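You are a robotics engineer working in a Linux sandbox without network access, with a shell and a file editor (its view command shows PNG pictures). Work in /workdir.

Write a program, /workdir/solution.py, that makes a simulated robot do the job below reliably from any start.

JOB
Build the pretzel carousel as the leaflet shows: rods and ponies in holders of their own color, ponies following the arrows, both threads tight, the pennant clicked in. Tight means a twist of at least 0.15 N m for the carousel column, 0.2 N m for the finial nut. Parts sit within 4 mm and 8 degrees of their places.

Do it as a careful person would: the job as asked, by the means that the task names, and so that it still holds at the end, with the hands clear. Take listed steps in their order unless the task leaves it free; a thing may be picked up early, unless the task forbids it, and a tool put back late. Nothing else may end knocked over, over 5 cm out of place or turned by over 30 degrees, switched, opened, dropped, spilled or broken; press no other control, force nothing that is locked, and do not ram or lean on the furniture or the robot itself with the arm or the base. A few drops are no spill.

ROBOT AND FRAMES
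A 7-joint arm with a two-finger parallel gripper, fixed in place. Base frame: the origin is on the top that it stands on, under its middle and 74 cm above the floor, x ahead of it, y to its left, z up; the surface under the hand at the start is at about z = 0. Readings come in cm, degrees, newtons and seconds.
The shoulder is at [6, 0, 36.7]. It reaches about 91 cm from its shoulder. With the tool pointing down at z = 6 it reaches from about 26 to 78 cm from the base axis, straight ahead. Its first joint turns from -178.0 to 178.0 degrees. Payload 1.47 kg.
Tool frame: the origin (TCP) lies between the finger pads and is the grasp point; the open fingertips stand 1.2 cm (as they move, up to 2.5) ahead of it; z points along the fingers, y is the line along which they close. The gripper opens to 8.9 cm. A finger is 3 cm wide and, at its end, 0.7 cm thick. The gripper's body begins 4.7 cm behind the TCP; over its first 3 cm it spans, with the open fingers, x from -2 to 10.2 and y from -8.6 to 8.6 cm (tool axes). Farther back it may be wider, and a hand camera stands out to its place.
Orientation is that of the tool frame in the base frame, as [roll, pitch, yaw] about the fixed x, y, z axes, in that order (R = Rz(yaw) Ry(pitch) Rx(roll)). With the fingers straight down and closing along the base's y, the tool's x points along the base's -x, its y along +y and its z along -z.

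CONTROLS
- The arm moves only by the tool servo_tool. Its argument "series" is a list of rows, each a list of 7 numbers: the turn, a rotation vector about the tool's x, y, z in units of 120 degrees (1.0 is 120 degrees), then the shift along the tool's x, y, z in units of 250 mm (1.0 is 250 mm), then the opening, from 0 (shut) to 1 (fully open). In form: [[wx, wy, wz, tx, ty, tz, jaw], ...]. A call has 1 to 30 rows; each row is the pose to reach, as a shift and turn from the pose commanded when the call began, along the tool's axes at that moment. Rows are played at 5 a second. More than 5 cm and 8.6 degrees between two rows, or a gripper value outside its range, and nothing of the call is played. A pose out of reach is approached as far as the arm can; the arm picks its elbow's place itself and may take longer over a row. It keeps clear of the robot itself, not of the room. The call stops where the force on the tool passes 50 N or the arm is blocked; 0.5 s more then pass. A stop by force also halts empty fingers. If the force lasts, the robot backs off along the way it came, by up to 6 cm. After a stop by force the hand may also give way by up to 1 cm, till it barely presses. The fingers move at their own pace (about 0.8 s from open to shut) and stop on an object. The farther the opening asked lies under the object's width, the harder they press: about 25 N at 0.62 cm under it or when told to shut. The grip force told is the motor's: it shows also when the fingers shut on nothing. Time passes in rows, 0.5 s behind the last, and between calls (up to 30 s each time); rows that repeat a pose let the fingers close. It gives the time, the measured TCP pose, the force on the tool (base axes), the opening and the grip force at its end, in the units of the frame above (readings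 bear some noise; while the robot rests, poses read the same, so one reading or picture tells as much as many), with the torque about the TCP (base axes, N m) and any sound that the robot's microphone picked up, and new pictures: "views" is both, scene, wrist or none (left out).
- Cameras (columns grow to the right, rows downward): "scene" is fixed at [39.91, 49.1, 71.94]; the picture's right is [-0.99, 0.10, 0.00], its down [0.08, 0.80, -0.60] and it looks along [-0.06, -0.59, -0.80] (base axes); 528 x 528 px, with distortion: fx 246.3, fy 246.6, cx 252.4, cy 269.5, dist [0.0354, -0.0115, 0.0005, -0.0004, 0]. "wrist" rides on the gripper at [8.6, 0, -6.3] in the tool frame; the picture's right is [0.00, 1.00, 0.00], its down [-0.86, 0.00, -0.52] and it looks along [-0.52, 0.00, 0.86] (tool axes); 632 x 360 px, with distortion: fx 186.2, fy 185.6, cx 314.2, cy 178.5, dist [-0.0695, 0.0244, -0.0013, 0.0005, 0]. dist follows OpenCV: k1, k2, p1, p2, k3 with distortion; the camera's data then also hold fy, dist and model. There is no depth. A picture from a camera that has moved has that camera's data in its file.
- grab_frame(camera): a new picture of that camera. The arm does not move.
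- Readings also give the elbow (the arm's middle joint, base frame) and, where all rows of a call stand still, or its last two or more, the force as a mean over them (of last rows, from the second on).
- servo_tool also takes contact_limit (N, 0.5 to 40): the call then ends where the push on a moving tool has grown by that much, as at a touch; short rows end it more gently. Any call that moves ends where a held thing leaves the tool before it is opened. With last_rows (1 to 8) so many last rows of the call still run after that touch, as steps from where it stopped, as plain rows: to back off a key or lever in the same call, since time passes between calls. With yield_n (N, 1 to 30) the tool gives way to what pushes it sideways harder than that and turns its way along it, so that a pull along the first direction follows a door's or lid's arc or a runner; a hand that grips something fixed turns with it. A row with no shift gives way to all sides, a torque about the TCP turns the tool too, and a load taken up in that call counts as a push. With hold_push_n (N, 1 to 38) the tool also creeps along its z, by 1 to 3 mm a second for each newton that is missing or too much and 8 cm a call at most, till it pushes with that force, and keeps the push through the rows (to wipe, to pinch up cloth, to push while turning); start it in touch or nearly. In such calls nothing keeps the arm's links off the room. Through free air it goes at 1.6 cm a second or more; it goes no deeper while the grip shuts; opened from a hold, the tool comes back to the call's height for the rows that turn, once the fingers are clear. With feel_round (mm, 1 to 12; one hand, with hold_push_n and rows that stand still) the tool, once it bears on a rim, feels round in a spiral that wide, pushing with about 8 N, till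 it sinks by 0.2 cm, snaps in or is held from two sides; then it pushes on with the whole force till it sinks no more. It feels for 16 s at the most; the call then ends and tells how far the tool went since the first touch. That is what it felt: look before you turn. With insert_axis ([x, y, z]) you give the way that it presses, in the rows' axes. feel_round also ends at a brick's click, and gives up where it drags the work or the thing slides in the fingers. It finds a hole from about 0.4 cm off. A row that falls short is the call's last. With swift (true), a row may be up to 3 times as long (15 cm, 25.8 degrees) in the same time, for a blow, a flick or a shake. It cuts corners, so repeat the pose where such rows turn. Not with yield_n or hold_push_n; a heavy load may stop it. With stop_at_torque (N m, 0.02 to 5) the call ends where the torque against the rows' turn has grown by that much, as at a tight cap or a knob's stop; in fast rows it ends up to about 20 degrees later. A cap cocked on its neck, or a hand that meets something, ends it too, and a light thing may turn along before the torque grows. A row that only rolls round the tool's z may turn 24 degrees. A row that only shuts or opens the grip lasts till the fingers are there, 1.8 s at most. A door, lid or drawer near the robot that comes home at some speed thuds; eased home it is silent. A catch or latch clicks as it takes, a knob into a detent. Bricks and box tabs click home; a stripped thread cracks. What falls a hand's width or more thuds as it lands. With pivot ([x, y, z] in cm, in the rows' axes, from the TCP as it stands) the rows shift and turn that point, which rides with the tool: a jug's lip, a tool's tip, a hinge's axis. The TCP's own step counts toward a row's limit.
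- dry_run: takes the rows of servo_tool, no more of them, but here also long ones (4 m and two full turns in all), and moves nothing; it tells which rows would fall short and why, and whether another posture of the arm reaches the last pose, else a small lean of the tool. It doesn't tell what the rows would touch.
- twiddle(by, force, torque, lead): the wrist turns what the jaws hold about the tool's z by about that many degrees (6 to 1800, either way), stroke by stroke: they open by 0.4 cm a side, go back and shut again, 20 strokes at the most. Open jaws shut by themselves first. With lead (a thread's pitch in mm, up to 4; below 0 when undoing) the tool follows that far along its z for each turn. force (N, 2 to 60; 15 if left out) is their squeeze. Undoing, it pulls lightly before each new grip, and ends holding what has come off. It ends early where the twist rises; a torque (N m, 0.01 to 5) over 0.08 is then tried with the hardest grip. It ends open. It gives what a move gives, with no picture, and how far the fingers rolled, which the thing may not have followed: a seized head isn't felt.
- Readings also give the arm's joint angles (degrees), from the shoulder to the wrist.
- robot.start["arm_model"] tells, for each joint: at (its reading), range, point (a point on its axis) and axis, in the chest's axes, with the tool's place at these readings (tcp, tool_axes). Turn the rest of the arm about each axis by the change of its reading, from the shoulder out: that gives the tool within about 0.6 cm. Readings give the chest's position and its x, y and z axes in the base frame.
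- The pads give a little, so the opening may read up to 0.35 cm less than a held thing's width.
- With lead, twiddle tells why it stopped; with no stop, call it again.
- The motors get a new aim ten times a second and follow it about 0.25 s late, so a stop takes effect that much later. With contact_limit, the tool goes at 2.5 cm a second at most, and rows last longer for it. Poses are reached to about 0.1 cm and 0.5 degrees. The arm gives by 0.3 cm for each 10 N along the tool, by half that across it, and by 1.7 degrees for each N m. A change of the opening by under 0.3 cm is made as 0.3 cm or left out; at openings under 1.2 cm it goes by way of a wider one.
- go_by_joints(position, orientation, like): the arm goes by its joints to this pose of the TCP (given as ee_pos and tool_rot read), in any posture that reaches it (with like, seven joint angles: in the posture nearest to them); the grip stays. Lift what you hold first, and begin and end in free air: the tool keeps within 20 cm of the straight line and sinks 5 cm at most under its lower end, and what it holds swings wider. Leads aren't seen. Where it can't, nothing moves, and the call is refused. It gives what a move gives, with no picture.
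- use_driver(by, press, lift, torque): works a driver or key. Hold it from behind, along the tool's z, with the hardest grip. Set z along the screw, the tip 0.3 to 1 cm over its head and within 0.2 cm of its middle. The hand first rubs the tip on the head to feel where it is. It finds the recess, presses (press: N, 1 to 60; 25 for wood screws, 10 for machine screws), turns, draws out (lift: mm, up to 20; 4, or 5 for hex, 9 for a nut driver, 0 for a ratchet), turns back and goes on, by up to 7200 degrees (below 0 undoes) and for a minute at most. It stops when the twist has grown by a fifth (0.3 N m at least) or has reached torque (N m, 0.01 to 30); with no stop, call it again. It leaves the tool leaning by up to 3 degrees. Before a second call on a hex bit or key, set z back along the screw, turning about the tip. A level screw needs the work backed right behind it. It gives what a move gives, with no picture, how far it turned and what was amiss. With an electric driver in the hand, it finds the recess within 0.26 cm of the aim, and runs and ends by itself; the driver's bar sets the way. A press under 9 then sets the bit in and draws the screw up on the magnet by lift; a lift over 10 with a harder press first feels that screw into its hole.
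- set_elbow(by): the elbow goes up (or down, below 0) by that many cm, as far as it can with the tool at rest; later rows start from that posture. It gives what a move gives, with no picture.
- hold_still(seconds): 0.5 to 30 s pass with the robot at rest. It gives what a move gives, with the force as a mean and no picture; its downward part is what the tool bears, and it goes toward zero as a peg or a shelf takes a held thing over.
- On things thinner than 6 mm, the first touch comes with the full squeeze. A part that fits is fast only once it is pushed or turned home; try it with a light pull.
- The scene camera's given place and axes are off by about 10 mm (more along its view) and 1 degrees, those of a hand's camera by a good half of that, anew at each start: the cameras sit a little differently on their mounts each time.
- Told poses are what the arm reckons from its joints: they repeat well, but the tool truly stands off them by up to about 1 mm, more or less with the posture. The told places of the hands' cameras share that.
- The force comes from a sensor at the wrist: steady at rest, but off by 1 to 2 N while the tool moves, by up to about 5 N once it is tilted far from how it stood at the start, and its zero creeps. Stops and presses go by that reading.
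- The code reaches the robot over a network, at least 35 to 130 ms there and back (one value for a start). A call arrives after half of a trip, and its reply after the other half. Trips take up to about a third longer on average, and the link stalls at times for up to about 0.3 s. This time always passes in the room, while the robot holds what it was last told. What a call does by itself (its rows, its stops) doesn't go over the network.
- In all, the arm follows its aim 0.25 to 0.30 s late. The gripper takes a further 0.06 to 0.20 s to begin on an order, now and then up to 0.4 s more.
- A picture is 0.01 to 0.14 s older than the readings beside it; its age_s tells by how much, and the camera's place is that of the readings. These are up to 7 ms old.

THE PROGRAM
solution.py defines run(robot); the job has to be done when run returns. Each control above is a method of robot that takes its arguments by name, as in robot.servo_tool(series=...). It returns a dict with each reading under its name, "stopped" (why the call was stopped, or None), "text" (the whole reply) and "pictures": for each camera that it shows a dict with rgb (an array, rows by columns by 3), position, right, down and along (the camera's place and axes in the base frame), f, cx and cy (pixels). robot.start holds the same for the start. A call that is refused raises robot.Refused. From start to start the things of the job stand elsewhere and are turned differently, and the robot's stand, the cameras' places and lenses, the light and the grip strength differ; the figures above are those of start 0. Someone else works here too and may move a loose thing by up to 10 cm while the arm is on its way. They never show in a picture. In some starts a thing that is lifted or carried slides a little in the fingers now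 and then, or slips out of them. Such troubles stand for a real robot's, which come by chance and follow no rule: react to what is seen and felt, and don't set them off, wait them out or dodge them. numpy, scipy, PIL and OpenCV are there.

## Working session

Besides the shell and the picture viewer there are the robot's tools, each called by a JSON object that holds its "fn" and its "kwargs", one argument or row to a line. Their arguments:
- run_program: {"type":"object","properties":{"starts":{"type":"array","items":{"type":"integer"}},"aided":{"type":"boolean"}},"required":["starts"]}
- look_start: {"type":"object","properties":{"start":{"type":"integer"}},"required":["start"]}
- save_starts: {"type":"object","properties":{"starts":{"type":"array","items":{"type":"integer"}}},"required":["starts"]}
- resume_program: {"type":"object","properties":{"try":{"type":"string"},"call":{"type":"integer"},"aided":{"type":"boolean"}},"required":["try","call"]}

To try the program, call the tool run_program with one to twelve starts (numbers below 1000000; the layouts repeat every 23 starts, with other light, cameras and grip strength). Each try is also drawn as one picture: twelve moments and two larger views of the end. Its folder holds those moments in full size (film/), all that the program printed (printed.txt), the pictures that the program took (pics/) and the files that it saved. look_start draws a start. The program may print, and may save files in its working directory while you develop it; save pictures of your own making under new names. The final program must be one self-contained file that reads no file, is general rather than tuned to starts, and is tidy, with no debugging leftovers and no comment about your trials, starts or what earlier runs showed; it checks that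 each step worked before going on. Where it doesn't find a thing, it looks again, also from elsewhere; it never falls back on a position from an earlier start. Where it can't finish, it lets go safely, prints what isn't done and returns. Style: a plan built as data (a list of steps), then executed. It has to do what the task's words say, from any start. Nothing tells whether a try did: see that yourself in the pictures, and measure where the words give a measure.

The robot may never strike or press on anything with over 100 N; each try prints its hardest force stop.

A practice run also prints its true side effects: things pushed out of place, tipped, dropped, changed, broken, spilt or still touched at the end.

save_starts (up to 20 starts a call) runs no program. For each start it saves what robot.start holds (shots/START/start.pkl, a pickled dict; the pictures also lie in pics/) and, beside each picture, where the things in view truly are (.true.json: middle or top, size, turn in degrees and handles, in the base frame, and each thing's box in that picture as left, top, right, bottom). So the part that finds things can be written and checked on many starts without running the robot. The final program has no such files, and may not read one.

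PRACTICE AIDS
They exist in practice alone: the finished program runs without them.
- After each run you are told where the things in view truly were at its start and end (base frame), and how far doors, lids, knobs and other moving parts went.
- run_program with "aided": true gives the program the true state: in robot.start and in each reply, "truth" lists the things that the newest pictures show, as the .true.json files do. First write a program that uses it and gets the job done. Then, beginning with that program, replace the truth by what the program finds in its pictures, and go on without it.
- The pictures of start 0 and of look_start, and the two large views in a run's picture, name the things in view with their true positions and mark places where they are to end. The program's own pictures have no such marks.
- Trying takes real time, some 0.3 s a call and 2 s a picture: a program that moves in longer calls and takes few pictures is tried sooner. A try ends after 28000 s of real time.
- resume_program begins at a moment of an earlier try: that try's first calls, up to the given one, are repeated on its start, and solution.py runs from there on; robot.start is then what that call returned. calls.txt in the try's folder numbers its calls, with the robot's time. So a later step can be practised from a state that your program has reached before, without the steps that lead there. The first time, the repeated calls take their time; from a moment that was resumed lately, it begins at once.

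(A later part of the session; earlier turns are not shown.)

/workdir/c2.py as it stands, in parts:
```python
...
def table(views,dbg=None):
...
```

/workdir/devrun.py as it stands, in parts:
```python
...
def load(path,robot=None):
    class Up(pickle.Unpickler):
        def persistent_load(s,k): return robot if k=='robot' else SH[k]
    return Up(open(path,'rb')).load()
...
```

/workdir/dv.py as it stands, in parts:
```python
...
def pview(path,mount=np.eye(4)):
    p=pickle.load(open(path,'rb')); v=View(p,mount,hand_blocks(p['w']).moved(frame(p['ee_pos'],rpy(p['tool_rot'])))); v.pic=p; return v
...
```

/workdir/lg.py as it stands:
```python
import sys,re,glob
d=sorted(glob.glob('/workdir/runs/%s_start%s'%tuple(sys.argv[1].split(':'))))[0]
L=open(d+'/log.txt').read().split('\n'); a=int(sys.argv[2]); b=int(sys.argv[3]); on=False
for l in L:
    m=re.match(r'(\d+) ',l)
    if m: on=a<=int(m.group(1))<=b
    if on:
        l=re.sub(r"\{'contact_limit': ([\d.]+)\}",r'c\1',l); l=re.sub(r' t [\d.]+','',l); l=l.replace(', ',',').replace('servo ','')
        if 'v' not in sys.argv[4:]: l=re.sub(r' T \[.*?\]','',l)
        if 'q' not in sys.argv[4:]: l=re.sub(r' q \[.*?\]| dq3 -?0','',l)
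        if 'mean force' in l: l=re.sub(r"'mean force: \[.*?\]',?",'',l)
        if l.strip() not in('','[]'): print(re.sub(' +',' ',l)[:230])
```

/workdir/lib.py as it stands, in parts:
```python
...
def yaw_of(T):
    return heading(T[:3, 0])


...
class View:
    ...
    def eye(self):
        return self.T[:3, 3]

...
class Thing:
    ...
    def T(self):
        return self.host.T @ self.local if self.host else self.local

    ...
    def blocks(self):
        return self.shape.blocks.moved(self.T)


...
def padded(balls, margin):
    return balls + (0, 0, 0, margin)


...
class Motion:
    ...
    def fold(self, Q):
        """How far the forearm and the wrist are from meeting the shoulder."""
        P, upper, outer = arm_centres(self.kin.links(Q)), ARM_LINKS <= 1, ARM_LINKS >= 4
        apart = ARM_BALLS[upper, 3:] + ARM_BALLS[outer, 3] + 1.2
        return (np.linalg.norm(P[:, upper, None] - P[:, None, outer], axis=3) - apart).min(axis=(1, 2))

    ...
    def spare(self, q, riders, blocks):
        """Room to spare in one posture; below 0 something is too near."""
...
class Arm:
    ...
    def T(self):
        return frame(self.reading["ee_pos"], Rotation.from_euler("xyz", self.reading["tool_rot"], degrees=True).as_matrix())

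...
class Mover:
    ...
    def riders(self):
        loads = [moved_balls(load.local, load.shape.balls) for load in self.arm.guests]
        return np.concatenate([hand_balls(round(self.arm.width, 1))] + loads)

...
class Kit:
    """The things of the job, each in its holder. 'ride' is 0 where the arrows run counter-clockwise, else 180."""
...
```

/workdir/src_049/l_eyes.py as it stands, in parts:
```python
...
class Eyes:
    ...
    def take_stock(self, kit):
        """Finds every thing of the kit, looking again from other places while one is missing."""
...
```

{"fn": "run_program", "kwargs": {
  "starts": [1012,1014,1016,1019,1022,1031],
  "aided": true
}}

```text
start 1012: the program ran to its end; ended at 749 s after 363 calls; force stops 0; side effects: none; picture: runs/050_start1012/film.png
truly, at the start (base frame, cm): carousel base middle [22.5, -6.1, 2.1], turned 90.0 degrees; rod guide middle [32.3, 11.3, 1.0], turned -90.0 degrees; pink pretzel rod middle [18.5, -21.2, 7.4], turned 89.0 degrees; white pretzel rod middle [29.9, -21.4, 7.4], turned 89.0 degrees; pink pretzel rod middle [22.3, -21.3, 7.4], turned 89.0 degrees; white pretzel rod middle [33.7, -21.5, 7.4], turned 89.0 degrees; pink pretzel rod middle [26.1, -21.3, 7.4], turned 89.0 degrees; white pretzel rod middle [37.5, -21.5, 7.4], turned 89.0 degrees; blue pony middle [18.1, -31.3, 4.0], turned -118.0 degrees; yellow pony middle [23.4, -34.1, 4.0], turned -118.0 degrees; purple pony middle [28.7, -37.0, 4.0], turned -118.0 degrees; blue pony middle [14.0, -38.9, 4.0], turned -118.0 degrees; yellow pony middle [19.3, -41.7, 4.0], turned -118.0 degrees; purple pony middle [24.6, -44.6, 4.0], turned -118.0 degrees; striped canopy middle [48.8, 32.1, 2.9], turned 166.0 degrees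; carousel column middle [13.6, 35.5, 1.1], turned -161.0 degrees
truly, at the end (base frame, cm): carousel base middle [22.5, -6.1, 2.1], turned 90.0 degrees; rod guide middle [32.3, 11.3, 1.0], turned -90.0 degrees; pink pretzel rod middle [18.5, -21.2, 7.4], turned 89.0 degrees; white pretzel rod middle [29.9, -21.4, 7.4], turned 89.0 degrees; pink pretzel rod middle [22.3, -21.3, 7.4], turned 89.0 degrees; white pretzel rod middle [33.7, -21.5, 7.4], turned 89.0 degrees; pink pretzel rod middle [26.1, -21.3, 7.4], turned 89.0 degrees; white pretzel rod middle [37.5, -21.5, 7.4], turned 89.0 degrees; blue pony middle [18.1, -31.3, 4.0], turned -118.0 degrees; yellow pony middle [23.4, -34.1, 4.0], turned -118.0 degrees; purple pony middle [28.7, -37.0, 4.0], turned -118.0 degrees; blue pony middle [14.0, -38.9, 4.0], turned -118.0 degrees; yellow pony middle [19.3, -41.7, 4.0], turned -118.0 degrees; purple pony middle [24.6, -44.6, 4.0], turned -118.0 degrees; striped canopy middle [48.8, 32.1, 2.9], turned 166.0 degrees; carousel column middle [26.6, 29.7, 1.1], turned -68.0 degrees
prepared
screw on the column: no grip serves for the column
screw on the column: no grip serves for the column
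screw on the column: no grip serves for the column
screw on the column: no grip serves for the column
screw on the column: no grip serves for the column
screw on the column: no grip serves for the column
screw on the column: no grip serves for the column
screw on the column: no grip serves for the column
screw on the column: no grip serves for the column
screw on the column: no grip serves for the column
screw on the column: no grip serves for the column
screw on the column: no grip serves for the column
not done: screw on the column
not done: seat the canopy
not done: screw on the finial nut
not done: click in the pennant

start 1014: the program crashed; ended at 22 s after 14 calls; force stops 0; side effects: none; picture: runs/050_start1014/film.png
truly, at the start (base frame, cm): carousel base middle [25.0, 28.5, 2.1], turned 0.0 degrees; rod guide middle [6.9, 35.1, 1.0], turned 116.0 degrees; pink pretzel rod middle [41.4, 18.6, 7.4], turned -176.0 degrees; white pretzel rod middle [40.5, 30.0, 7.4], turned -176.0 degrees; pink pretzel rod middle [41.1, 22.4, 7.4], turned -176.0 degrees; white pretzel rod middle [40.2, 33.8, 7.4], turned -176.0 degrees; pink pretzel rod middle [40.8, 26.2, 7.4], turned -176.0 degrees; white pretzel rod middle [39.9, 37.6, 7.4], turned -176.0 degrees; blue pony middle [50.9, 27.3, 4.0], turned -9.0 degrees; yellow pony middle [51.8, 33.2, 4.0], turned -9.0 degrees; purple pony middle [52.7, 39.1, 4.0], turned -9.0 degrees; blue pony middle [59.4, 26.0, 4.0], turned -9.0 degrees; yellow pony middle [60.3, 31.9, 4.0], turned -9.0 degrees; purple pony middle [61.2, 37.9, 4.0], turned -9.0 degrees; striped canopy middle [-19.2, 39.5, 2.9], turned -39.0 degrees; carousel column middle [18.4, 40.5, 1.1], turned -2.0 degrees
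truly, at the end (base frame, cm): carousel base middle [25.0, 28.5, 2.1], turned 0.0 degrees; rod guide middle [6.9, 35.1, 1.0], turned 116.0 degrees; pink pretzel rod middle [41.4, 18.6, 7.4], turned -176.0 degrees; white pretzel rod middle [40.5, 30.0, 7.4], turned -176.0 degrees; pink pretzel rod middle [41.1, 22.4, 7.4], turned -176.0 degrees; white pretzel rod middle [40.2, 33.8, 7.4], turned -176.0 degrees; pink pretzel rod middle [40.8, 26.2, 7.4], turned -176.0 degrees; white pretzel rod middle [39.9, 37.6, 7.4], turned -176.0 degrees; blue pony middle [50.9, 27.3, 4.0], turned -9.0 degrees; yellow pony middle [51.8, 33.2, 4.0], turned -9.0 degrees; purple pony middle [52.7, 39.1, 4.0], turned -9.0 degrees; blue pony middle [59.4, 26.0, 4.0], turned -9.0 degrees; yellow pony middle [60.3, 31.9, 4.0], turned -9.0 degrees; purple pony middle [61.2, 37.9, 4.0], turned -9.0 degrees; striped canopy middle [-19.2, 39.5, 2.9], turned -39.0 degrees; carousel column middle [18.4, 40.5, 1.1], turned -2.0 degrees
Traceback (most recent call last):
  File "solution.py", line 3, in run
    def run(robot): devrun.main(robot,drops={'pennant':1.0},skip=('rod','pony','look_over','make_room_round','rod guide'))
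                    ~~~~~~~~~~~^^^^^^^^^^^^^^^^^^^^^^^^^^^^^^^^^^^^^^^^^^^^^^^^^^^^^^^^^^^^^^^^^^^^^^^^^^^^^^^^^^^^^^^^^^^
  File "/workdir/devrun.py", line 97, in main
    try: lib.run(r)
         ~~~~~~~^^^
  File "/workdir/lib.py", line 2451, in run
    job.prepare()
    ~~~~~~~~~~~^^
  File "/workdir/devrun.py", line 48, in prepare
    else: prep(s)
          ~~~~^^^
  File "/workdir/lib.py", line 2300, in prepare
    self.eyes.study(self.kit, self.eyes.take_stock(self.kit))
    ~~~~~~~~~~~~~~~^^^^^^^^^^^^^^^^^^^^^^^^^^^^^^^^^^^^^^^^^^
  File "/workdir/lib.py", line 1686, in study
    if self.read_colours(kit, views + close) & self.read_directions(kit, close):
                                               ~~~~~~~~~~~~~~~~~~~~^^^^^^^^^^^^
  File "/workdir/lib.py", line 1705, in read_directions
    lightness = [tones_at(np.concatenate([apply(kit.base.T @ T @ turn, ARROW_BARBS) for T in ARROWS]), views, STAND)[:, 2]
                 ~~~~~~~~^^^^^^^^^^^^^^^^^^^^^^^^^^^^^^^^^^^^^^^^^^^^^^^^^^^^^^^^^^^^^^^^^^^^^^^^^^^^^^^^^^^^^^^^^^^
  File "/workdir/lib.py", line 1097, in tones_at
    return np.concatenate(seen)
           ~~~~~~~~~~~~~~^^^^^^
ValueError: need at least one array to concatenate

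start 1016: the program ran to its end; ended at 909 s after 325 calls; force stops 0; side effects: none; picture: runs/050_start1016/film.png
truly, at the start (base frame, cm): carousel base middle [35.2, -26.1, 2.1], turned 180.0 degrees; rod guide middle [56.5, -33.5, 1.0], turned -167.0 degrees; pink pretzel rod middle [18.9, -21.5, 7.4], turned 4.0 degrees; white pretzel rod middle [19.7, -32.9, 7.4], turned 4.0 degrees; pink pretzel rod middle [19.1, -25.3, 7.4], turned 4.0 degrees; white pretzel rod middle [20.0, -36.7, 7.4], turned 4.0 degrees; pink pretzel rod middle [19.4, -29.1, 7.4], turned 4.0 degrees; white pretzel rod middle [20.2, -40.5, 7.4], turned 4.0 degrees; blue pony middle [9.3, -20.2, 4.0], turned 178.0 degrees; yellow pony middle [9.1, -26.2, 4.0], turned 178.0 degrees; purple pony middle [8.9, -32.2, 4.0], turned 178.0 degrees; blue pony middle [0.7, -20.0, 4.0], turned 178.0 degrees; yellow pony middle [0.5, -26.0, 4.0], turned 178.0 degrees; purple pony middle [0.3, -32.0, 4.0], turned 178.0 degrees; striped canopy middle [79.6, -41.2, 2.9], turned -129.0 degrees; carousel column middle [74.1, -20.9, 1.1], turned -106.0 degrees
truly, at the end (base frame, cm): carousel base middle [35.2, -26.1, 2.1], turned 179.0 degrees; rod guide middle [56.5, -33.5, 1.0], turned -167.0 degrees; pink pretzel rod middle [18.2, -22.7, 7.4], turned 5.0 degrees; white pretzel rod middle [20.0, -34.3, 7.4], turned 1.0 degrees; pink pretzel rod middle [18.5, -26.5, 7.4], turned 4.0 degrees; white pretzel rod middle [21.1, -37.0, 7.4], turned 3.0 degrees; pink pretzel rod middle [19.1, -30.3, 7.4], turned 5.0 degrees; white pretzel rod middle [20.5, -40.9, 7.4], turned 3.0 degrees; blue pony middle [9.3, -20.2, 4.0], turned 178.0 degrees; yellow pony middle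 [9.1, -26.2, 4.0], turned 178.0 degrees; purple pony middle [8.9, -32.2, 4.0], turned 178.0 degrees; blue pony middle [0.7, -20.0, 4.0], turned 178.0 degrees; yellow pony middle [0.5, -26.0, 4.0], turned 178.0 degrees; purple pony middle [0.3, -32.0, 4.0], turned 178.0 degrees; striped canopy middle [35.3, -26.1, 15.9], turned -103.0 degrees; finial nut middle [35.2, -26.1, 20.2], turned 21.0 degrees
prepared
done: screw on the column
seat the canopy: the canopy is not where it was
done: seat the canopy
done: screw on the finial nut
click in the pennant: the pennant is not where it was
click in the pennant: no grip serves for the pennant
click in the pennant: no grip serves for the pennant
click in the pennant: no grip serves for the pennant
click in the pennant: the pennant is not where it was
click in the pennant: no grip serves for the pennant
click in the pennant: no grip serves for the pennant
click in the pennant: no grip serves for the pennant
click in the pennant: no grip serves for the pennant
click in the pennant: no grip serves for the pennant
click in the pennant: no grip serves for the pennant
click in the pennant: no grip serves for the pennant
not done: click in the pennant

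start 1019: the program ran to its end; ended at 797 s after 317 calls; force stops 1, the hardest at 50 N; side effects: none; picture: runs/050_start1019/film.png
truly, at the start (base frame, cm): carousel base middle [16.8, -34.4, 2.1], turned 7.0 degrees; rod guide middle [42.3, -56.3, 1.0], turned -80.0 degrees; pink pretzel rod middle [28.9, -18.4, 7.4], turned -92.0 degrees; white pretzel rod middle [17.5, -18.0, 7.4], turned -92.0 degrees; pink pretzel rod middle [25.1, -18.2, 7.4], turned -92.0 degrees; white pretzel rod middle [13.7, -17.9, 7.4], turned -92.0 degrees; pink pretzel rod middle [21.3, -18.1, 7.4], turned -92.0 degrees; white pretzel rod middle [9.9, -17.8, 7.4], turned -92.0 degrees; blue pony middle [30.9, -5.8, 4.0], turned 63.0 degrees; yellow pony middle [25.6, -3.1, 4.0], turned 63.0 degrees; purple pony middle [20.2, -0.4, 4.0], turned 63.0 degrees; blue pony middle [34.8, 1.9, 4.0], turned 63.0 degrees; yellow pony middle [29.4, 4.6, 4.0], turned 63.0 degrees; purple pony middle [24.1, 7.3, 4.0], turned 63.0 degrees; striped canopy middle [2.6, -74.1, 2.9], turned 168.0 degrees; carousel column middle [41.6, -33.3, 1.1], turned -7.0 degrees
truly, at the end (base frame, cm): carousel base middle [16.8, -34.4, 2.1], turned 7.0 degrees; rod guide middle [42.3, -56.3, 1.0], turned -80.0 degrees; pink pretzel rod middle [28.9, -18.4, 7.4], turned -92.0 degrees; white pretzel rod middle [17.5, -18.0, 7.4], turned -92.0 degrees; pink pretzel rod middle [25.1, -18.2, 7.4], turned -92.0 degrees; white pretzel rod middle [13.7, -17.9, 7.4], turned -92.0 degrees; pink pretzel rod middle [21.3, -18.1, 7.4], turned -92.0 degrees; white pretzel rod middle [9.9, -17.8, 7.4], turned -92.0 degrees; blue pony middle [30.9, -5.8, 4.0], turned 63.0 degrees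; yellow pony middle [25.6, -3.1, 4.0], turned 63.0 degrees; purple pony middle [20.2, -0.4, 4.0], turned 63.0 degrees; blue pony middle [34.8, 1.9, 4.0], turned 63.0 degrees; yellow pony middle [29.4, 4.6, 4.0], turned 63.0 degrees; purple pony middle [24.1, 7.3, 4.0], turned 63.0 degrees; striped canopy middle [16.8, -34.3, 15.9], turned -174.0 degrees; finial nut middle [16.8, -34.4, 20.2], turned -72.0 degrees
prepared
done: screw on the column
done: seat the canopy
done: screw on the finial nut
click in the pennant: the pennant is not where it was
click in the pennant: the pennant is not where it was
click in the pennant: the pennant is not where it was
done: click in the pennant

start 1022: the program ran to its end; ended at 828 s after 278 calls; force stops 0; side effects: none; picture: runs/050_start1022/film.png
truly, at the start (base frame, cm): carousel base middle [40.6, 25.6, 2.1], turned 102.0 degrees; rod guide middle [20.7, 25.9, 1.0], turned 85.0 degrees; pink pretzel rod middle [57.7, 11.5, 7.4], turned -175.0 degrees; white pretzel rod middle [56.7, 22.9, 7.4], turned -175.0 degrees; pink pretzel rod middle [57.3, 15.3, 7.4], turned -175.0 degrees; white pretzel rod middle [56.4, 26.6, 7.4], turned -175.0 degrees; pink pretzel rod middle [57.0, 19.1, 7.4], turned -175.0 degrees; white pretzel rod middle [56.0, 30.4, 7.4], turned -175.0 degrees; blue pony middle [69.7, 17.2, 4.0], turned 14.0 degrees; yellow pony middle [68.2, 23.1, 4.0], turned 14.0 degrees; purple pony middle [66.7, 28.9, 4.0], turned 14.0 degrees; blue pony middle [78.1, 19.4, 4.0], turned 14.0 degrees; yellow pony middle [76.6, 25.2, 4.0], turned 14.0 degrees; purple pony middle [75.1, 31.0, 4.0], turned 14.0 degrees; striped canopy middle [1.9, 35.7, 2.9], turned -87.0 degrees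; carousel column middle [32.5, 8.3, 1.1], turned 84.0 degrees
truly, at the end (base frame, cm): carousel base middle [40.6, 25.6, 2.1], turned 102.0 degrees; rod guide middle [20.7, 25.9, 1.0], turned 85.0 degrees; pink pretzel rod middle [57.6, 11.5, 7.4], turned -175.0 degrees; white pretzel rod middle [56.7, 22.9, 7.4], turned -175.0 degrees; pink pretzel rod middle [57.3, 15.3, 7.4], turned -175.0 degrees; white pretzel rod middle [56.4, 26.6, 7.4], turned -175.0 degrees; pink pretzel rod middle [57.0, 19.1, 7.4], turned -175.0 degrees; white pretzel rod middle [56.0, 30.4, 7.4], turned -175.0 degrees; blue pony middle [69.7, 17.2, 4.0], turned 14.0 degrees; yellow pony middle [68.2, 23.1, 4.0], turned 14.0 degrees; purple pony middle [66.7, 28.9, 4.0], turned 14.0 degrees; blue pony middle [78.1, 19.4, 4.0], turned 14.0 degrees; yellow pony middle [76.6, 25.2, 4.0], turned 14.0 degrees; purple pony middle [75.1, 31.0, 4.0], turned 14.0 degrees; striped canopy middle [40.6, 25.5, 15.9], turned -69.0 degrees; finial nut middle [40.6, 25.6, 20.2], turned -75.0 degrees
prepared
done: screw on the column
seat the canopy: the canopy is not where it was
done: seat the canopy
done: screw on the finial nut
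click in the pennant: the held thing left the tool
click in the pennant: no grip serves for the pennant
click in the pennant: no grip serves for the pennant
click in the pennant: no grip serves for the pennant
click in the pennant: no grip serves for the pennant
click in the pennant: no grip serves for the pennant
click in the pennant: no grip serves for the pennant
click in the pennant: no grip serves for the pennant
click in the pennant: no grip serves for the pennant
click in the pennant: no grip serves for the pennant
click in the pennant: no grip serves for the pennant
click in the pennant: no grip serves for the pennant
not done: click in the pennant

start 1031: the program ran to its end; ended at 540 s after 149 calls; force stops 0; side effects: none; picture: runs/050_start1031/film.png
truly, at the start (base frame, cm): carousel base middle [32.3, 36.0, 2.1], turned -86.0 degrees; rod guide middle [34.8, 56.5, 1.0], turned -165.0 degrees; pink pretzel rod middle [20.9, 21.8, 7.4], turned 87.0 degrees; white pretzel rod middle [32.3, 21.2, 7.4], turned 87.0 degrees; pink pretzel rod middle [24.7, 21.6, 7.4], turned 87.0 degrees; white pretzel rod middle [36.1, 21.0, 7.4], turned 87.0 degrees; pink pretzel rod middle [28.5, 21.4, 7.4], turned 87.0 degrees; white pretzel rod middle [39.9, 20.8, 7.4], turned 87.0 degrees; blue pony middle [28.3, 1.9, 4.0], turned -54.0 degrees; yellow pony middle [33.1, 5.4, 4.0], turned -54.0 degrees; purple pony middle [37.9, 9.0, 4.0], turned -54.0 degrees; blue pony middle [33.3, -5.1, 4.0], turned -54.0 degrees; yellow pony middle [38.2, -1.5, 4.0], turned -54.0 degrees; purple pony middle [43.0, 2.0, 4.0], turned -54.0 degrees; striped canopy middle [33.2, 77.6, 2.9], turned 54.0 degrees; carousel column middle [14.8, 33.2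, 1.1], turned 4.0 degrees
truly, at the end (base frame, cm): carousel base middle [32.5, 35.7, 2.1], turned -89.0 degrees; rod guide middle [34.8, 56.5, 1.0], turned -165.0 degrees; pink pretzel rod middle [20.9, 21.8, 7.4], turned 87.0 degrees; white pretzel rod middle [32.3, 21.2, 7.4], turned 87.0 degrees; pink pretzel rod middle [24.7, 21.6, 7.4], turned 87.0 degrees; white pretzel rod middle [36.1, 21.0, 7.4], turned 87.0 degrees; pink pretzel rod middle [28.5, 21.4, 7.4], turned 87.0 degrees; white pretzel rod middle [39.9, 20.8, 7.4], turned 87.0 degrees; blue pony middle [28.3, 1.9, 4.0], turned -54.0 degrees; yellow pony middle [33.1, 5.4, 4.0], turned -54.0 degrees; purple pony middle [37.9, 9.0, 4.0], turned -54.0 degrees; blue pony middle [33.3, -5.1, 4.0], turned -54.0 degrees; yellow pony middle [38.2, -1.5, 4.0], turned -54.0 degrees; purple pony middle [43.0, 2.0, 4.0], turned -54.0 degrees; striped canopy middle [32.4, 35.7, 15.9], turned 66.0 degrees; finial nut middle [32.5, 35.7, 20.2], turned 169.0 degrees
prepared
done: screw on the column
done: seat the canopy
done: screw on the finial nut
click in the pennant: no grip serves for the pennant
click in the pennant: no grip serves for the pennant
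click in the pennant: no grip serves for the pennant
click in the pennant: no grip serves for the pennant
click in the pennant: no grip serves for the pennant
click in the pennant: no grip serves for the pennant
click in the pennant: no grip serves for the pennant
click in the pennant: no grip serves for the pennant
click in the pennant: no grip serves for the pennant
click in the pennant: no grip serves for the pennant
click in the pennant: no grip serves for the pennant
click in the pennant: no grip serves for the pennant
not done: click in the pennant
```

```bash
cd /workdir && python3 lg.py 050:1014 8 15 q | cut -c1-150 | head -12; sed -n 60,94p src/l_eyes.py; cat > t_x.py <<'E'
import sys; sys.path.insert(0,'/workdir')
import devrun,glob,time
from dv import *
d='runs/050_start1014'; n=len(glob.glob(d+'/s0*.pkl')); e=devrun.load(d+'/s%03d.pkl'%(n-1)); V=[pview(d+'/p%03d.pkl'%k,np.eye(4)) for k in range(n)]
e.survey=lambda *a:V; e.arm.slide=lambda *a:0; kit=Kit(); e.take_stock(kit); m=e.motion; q=e.arm.joints
print(q,m.fold(q[None]),e.scene.table.half,e.scene.table.T[:3,3],yaw_of(e.scene.table.T)); r=padded(e.mover.riders(),1.8)
for name,b in [('room',e.scene.table.room)]+[(str(t),t.blocks()) for t in kit.loose]: print(name,round(m.spare(q,r,b),1),end='; ')
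for t in kit.loose: print(t,t.T[:3,3].round(1))
E
python3 t_x.py
```

```text
8 go_by dq 0 [-4.7,38.35,36.16] [179.9,-31.0,139.9] F [0.2,-0.3,0.2] w 8.89 q [97,-31,0,149,31,43,-62]
9 pic p003
10 go_by dq 1 [5.1,29.25,35.66] [173.6,-14.5,154.1] F [-0.2,-0.5,0.4] w 8.89 q [90,-48,-5,154,8,62,-70]
11 go_by dq 80 [8.96,-8.83,72.55] [131.4,3.9,162.8] F [-0.3,-0.5,-0.2] w 8.89 q [4,-47,-41,79,32,140,-165]
12 go_by dq 32 [-6.77,-0.15,77.47] [137.6,26.8,-125.5] F [-0.2,-0.5,0.1] w 8.89 q [107,-65,10,86,12,108,-120]
13 go_by dq 0 [-18.39,2.74,33.06] [-180.0,-0.2,-100.0] F [0.0,0.2,-0.1] w 8.89 q [135,-56,30,153,25,80,-112]
14 pic p004
 fit base n1043 m0.47 [-0.12 0.17 0. ] [ 0. 0. -1.9] | err [-0.01 1.07] z0 0.0/0.0 tilt 0 dyaw -1.4
 fit base n1298 m0.93 [-0.01 -0.98 -0. ] [0. 0. 1.5] | err [-0.02 0.09] z0 0.0/0.0 tilt 0 dyaw 0.1
 fit base n1390 m0.93 [-0.15 0.19 -0. ] [0. 0. 3.9] | err [-0.02 0.09] z0 -0.0/0.0 tilt 0 dyaw 0.1
 fit leaflet n156 m0.78 [-0.5 0.2 0. ] [-0. -0. -1.6] 
 fit leaflet n43 m0.00 [ 0. -0. 0.] [0. 0. 0.] 
        spots = [shoulder + d * np.clip(norm(d), 28, 68) / norm(d) for d in spots]
        views = []
        while spots:
            spots.sort(key=lambda spot: -norm(spot - self.arm.T[:3, 3]))
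            views += self.views_of(spots.pop(), distance)
        return views

    def chart(self, views):
        return Chart(self.scene.table, views, STAND + bulk(t for t in self.scene.others() if t.shape is LEAFLET))

    def taken(self, thing):
        return cylinder(11, 0, 8) + bulk(self.scene.others(thing.family()))

    def find(self, thing, chart):
        """Puts a thing where the chart's views show it best; tells how convincing that is, from 0 to 1."""
        results, rest = [], thing.rest
        for score, pose in chart.search(thing, rest, self.taken(thing)):
            fit = Fit(thing.put(pose), self.scene, ON_THE_TABLE)
            adjust([fit], chart.views, WIDE_SEARCH)
            results.append((score * fit.match, min(score, 1.15 * fit.match), thing.T))
        _, conviction, pose = max(results, key=first)
        thing.put(pose, rest=rest)
        return conviction

    def sees(self, thing, views, spread, least=0.42, focus=None):
        """Fits a thing to the views; tells whether it is there, or gives None where too little of it would show."""
        before, fit = thing.local, Fit(thing, self.scene, spread, focus=focus)
        adjust([fit], views, (6, 4, 2.5, 1.5))
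        there, shows = bool(fit.match > least), fit.count >= (40 if thing.shape in CARRIERS else 12)
        if thing.colour:
            there &= bool(agreement(*thing.painted(thing.shape.spots)[0], views, fit.hiders) > 0.2)
        thing.local = shifted(thing.local, (before - thing.local)[2, 3] * UP) if there and shows else before
        return there if shows else None

    def track(self, thing, views, focus=None):
[ 134.7  -55.6   29.6  153.2   24.6   79.6 -112.2] [6.77] [61.83 41.65] [25.47 27.05  0.  ] 0.5
room 3.7; base 4.5; leaflet 4.5; canopy 4.5; rod rack 4.5; pony tray 4.5; rod guide 4.5; peg block 4.5; column 4.5; finial nut 4.5; base [25.  28.6 -0. ]
leaflet [26.5 46.1  0. ]
canopy [-19.4  39.6  -0. ]
rod rack [40.9 26.4 -0. ]
pony tray [56.1 32.8 -0. ]
rod guide [ 6.9 35.1 -0. ]
peg block [ 8.3 19.8  0. ]
column [ 9.7 40.9  1.5]
finial nut [20.2 16.  -0. ]
```

```bash
cd /workdir && for s in 1016 1019 1022; do echo == $s; sed -n '/done: screw on the finial/,$p' runs/050_start$s/log.txt | grep -E "##|locate|heard|leant|force on|stopped" | grep -v TOUCH | cut -c1-110 | head -16; done; grep -B3 -A2 "leant\|50 N" runs/050_start101[69]/log.txt | sed -E 's/ t [0-9.]+//; s/ T \[[^]]*\]//; s/, /,/g' | cut -c15-210 | head -30
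```

```text
== 1016
## done: screw on the finial nut [561s]
## DROP pennant [ 18.7 -17.4   9.1]
## click in the pennant: the pennant is not where it was [583s]
   locate pennant 3 conv 0.48 tilt 39 
   locate pennant 6 conv 0.70 tilt 89 
## click in the pennant: no grip serves for the pennant [621s]
   locate pennant 3 conv 0.68 tilt 86 
   locate pennant 6 conv 0.75 tilt 91 
## click in the pennant: no grip serves for the pennant [669s]
   locate pennant 3 conv 0.70 tilt 85 
   locate pennant 6 conv 0.72 tilt 91 
## click in the pennant: no grip serves for the pennant [712s]
   locate pennant 3 conv 0.68 tilt 91 
   locate pennant 6 conv 0.70 tilt 88 
## click in the pennant: the pennant is not where it was [773s]
   locate pennant 3 conv 0.71 tilt 88 
== 1019
## done: screw on the finial nut [639s]
## DROP pennant [ 33.  -18.5  13.3]
    ['heard: thud']
## click in the pennant: the pennant is not where it was [664s]
   locate pennant 3 conv 0.67 tilt 100 
   locate pennant 6 conv 0.83 tilt 113 
    ['stopped in row 1: the force on the tool passed its limit at 50 N (the readings are from after the stop)'
   locate pennant 3 conv 0.87 tilt 90 
## click in the pennant: the pennant is not where it was [757s]
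   locate pennant 3 conv 0.88 tilt 90 
    ['heard: thud']
## click in the pennant: the pennant is not where it was [788s]
   locate pennant 3 conv 0.87 tilt 90 
    ['heard: snap']
## done: click in the pennant [884s]
## end real 885s cpu 61s mem 353
== 1022
## done: screw on the finial nut [633s]
## DROP pennant [50.4 19.7 22.1]
    ['heard: thud']
## click in the pennant: the held thing left the tool [655s]
   locate pennant 3 conv 0.68 tilt 25 
   locate pennant 6 conv 0.71 tilt 102 
## click in the pennant: no grip serves for the pennant [692s]
   locate pennant 3 conv 0.77 tilt 89 
## click in the pennant: no grip serves for the pennant [715s]
   locate pennant 3 conv 0.84 tilt 90 
## click in the pennant: no grip serves for the pennant [736s]
   locate pennant 3 conv 0.86 tilt 90 
## click in the pennant: no grip serves for the pennant [757s]
   locate pennant 3 conv 0.87 tilt 90 
## click in the pennant: no grip serves for the pennant [777s]
   locate pennant 3 conv 0.89 tilt 90 
1019/log.txt-215 servo {'contact_limit': 3.0} n20 d7.55 dq3 2 [42.61,-24.25,3.32] [179.7,-30.2,30.4] F [-3.9,1.6,19.7] w 0.31 q [-43,33,3,131,80,27,-147]
1019/log.txt-    ['stopped in row 14: TOUCH']
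1019/log.txt-216 servo  n1 d0.00 dq3 0 [42.44,-23.99,2.96] [-180.0,-30.1,30.2] F [-0.3,-0.4,0.4] w 3.0 q [-43,33,3,131,80,27,-147]
1019/log.txt:    ['stopped in row 1: the force on the tool passed its limit at 50 N (the readings are from after the stop)']
1019/log.txt-217 servo  n7 d6.61 dq3 -3 [42.57,-24.09,9.56] [180.0,-30.2,30.3] F [-0.1,0.0,0.2] w 4.87 q [-41,21,0,136,69,31,-134]
1019/log.txt-218 go_by  dq 11 [37.4,-26.69,17.92] [179.7,0.0,-159.9] F [-0.2,-0.2,-0.2] w 4.87 q [-30,4,-11,140,1,37,118]
```

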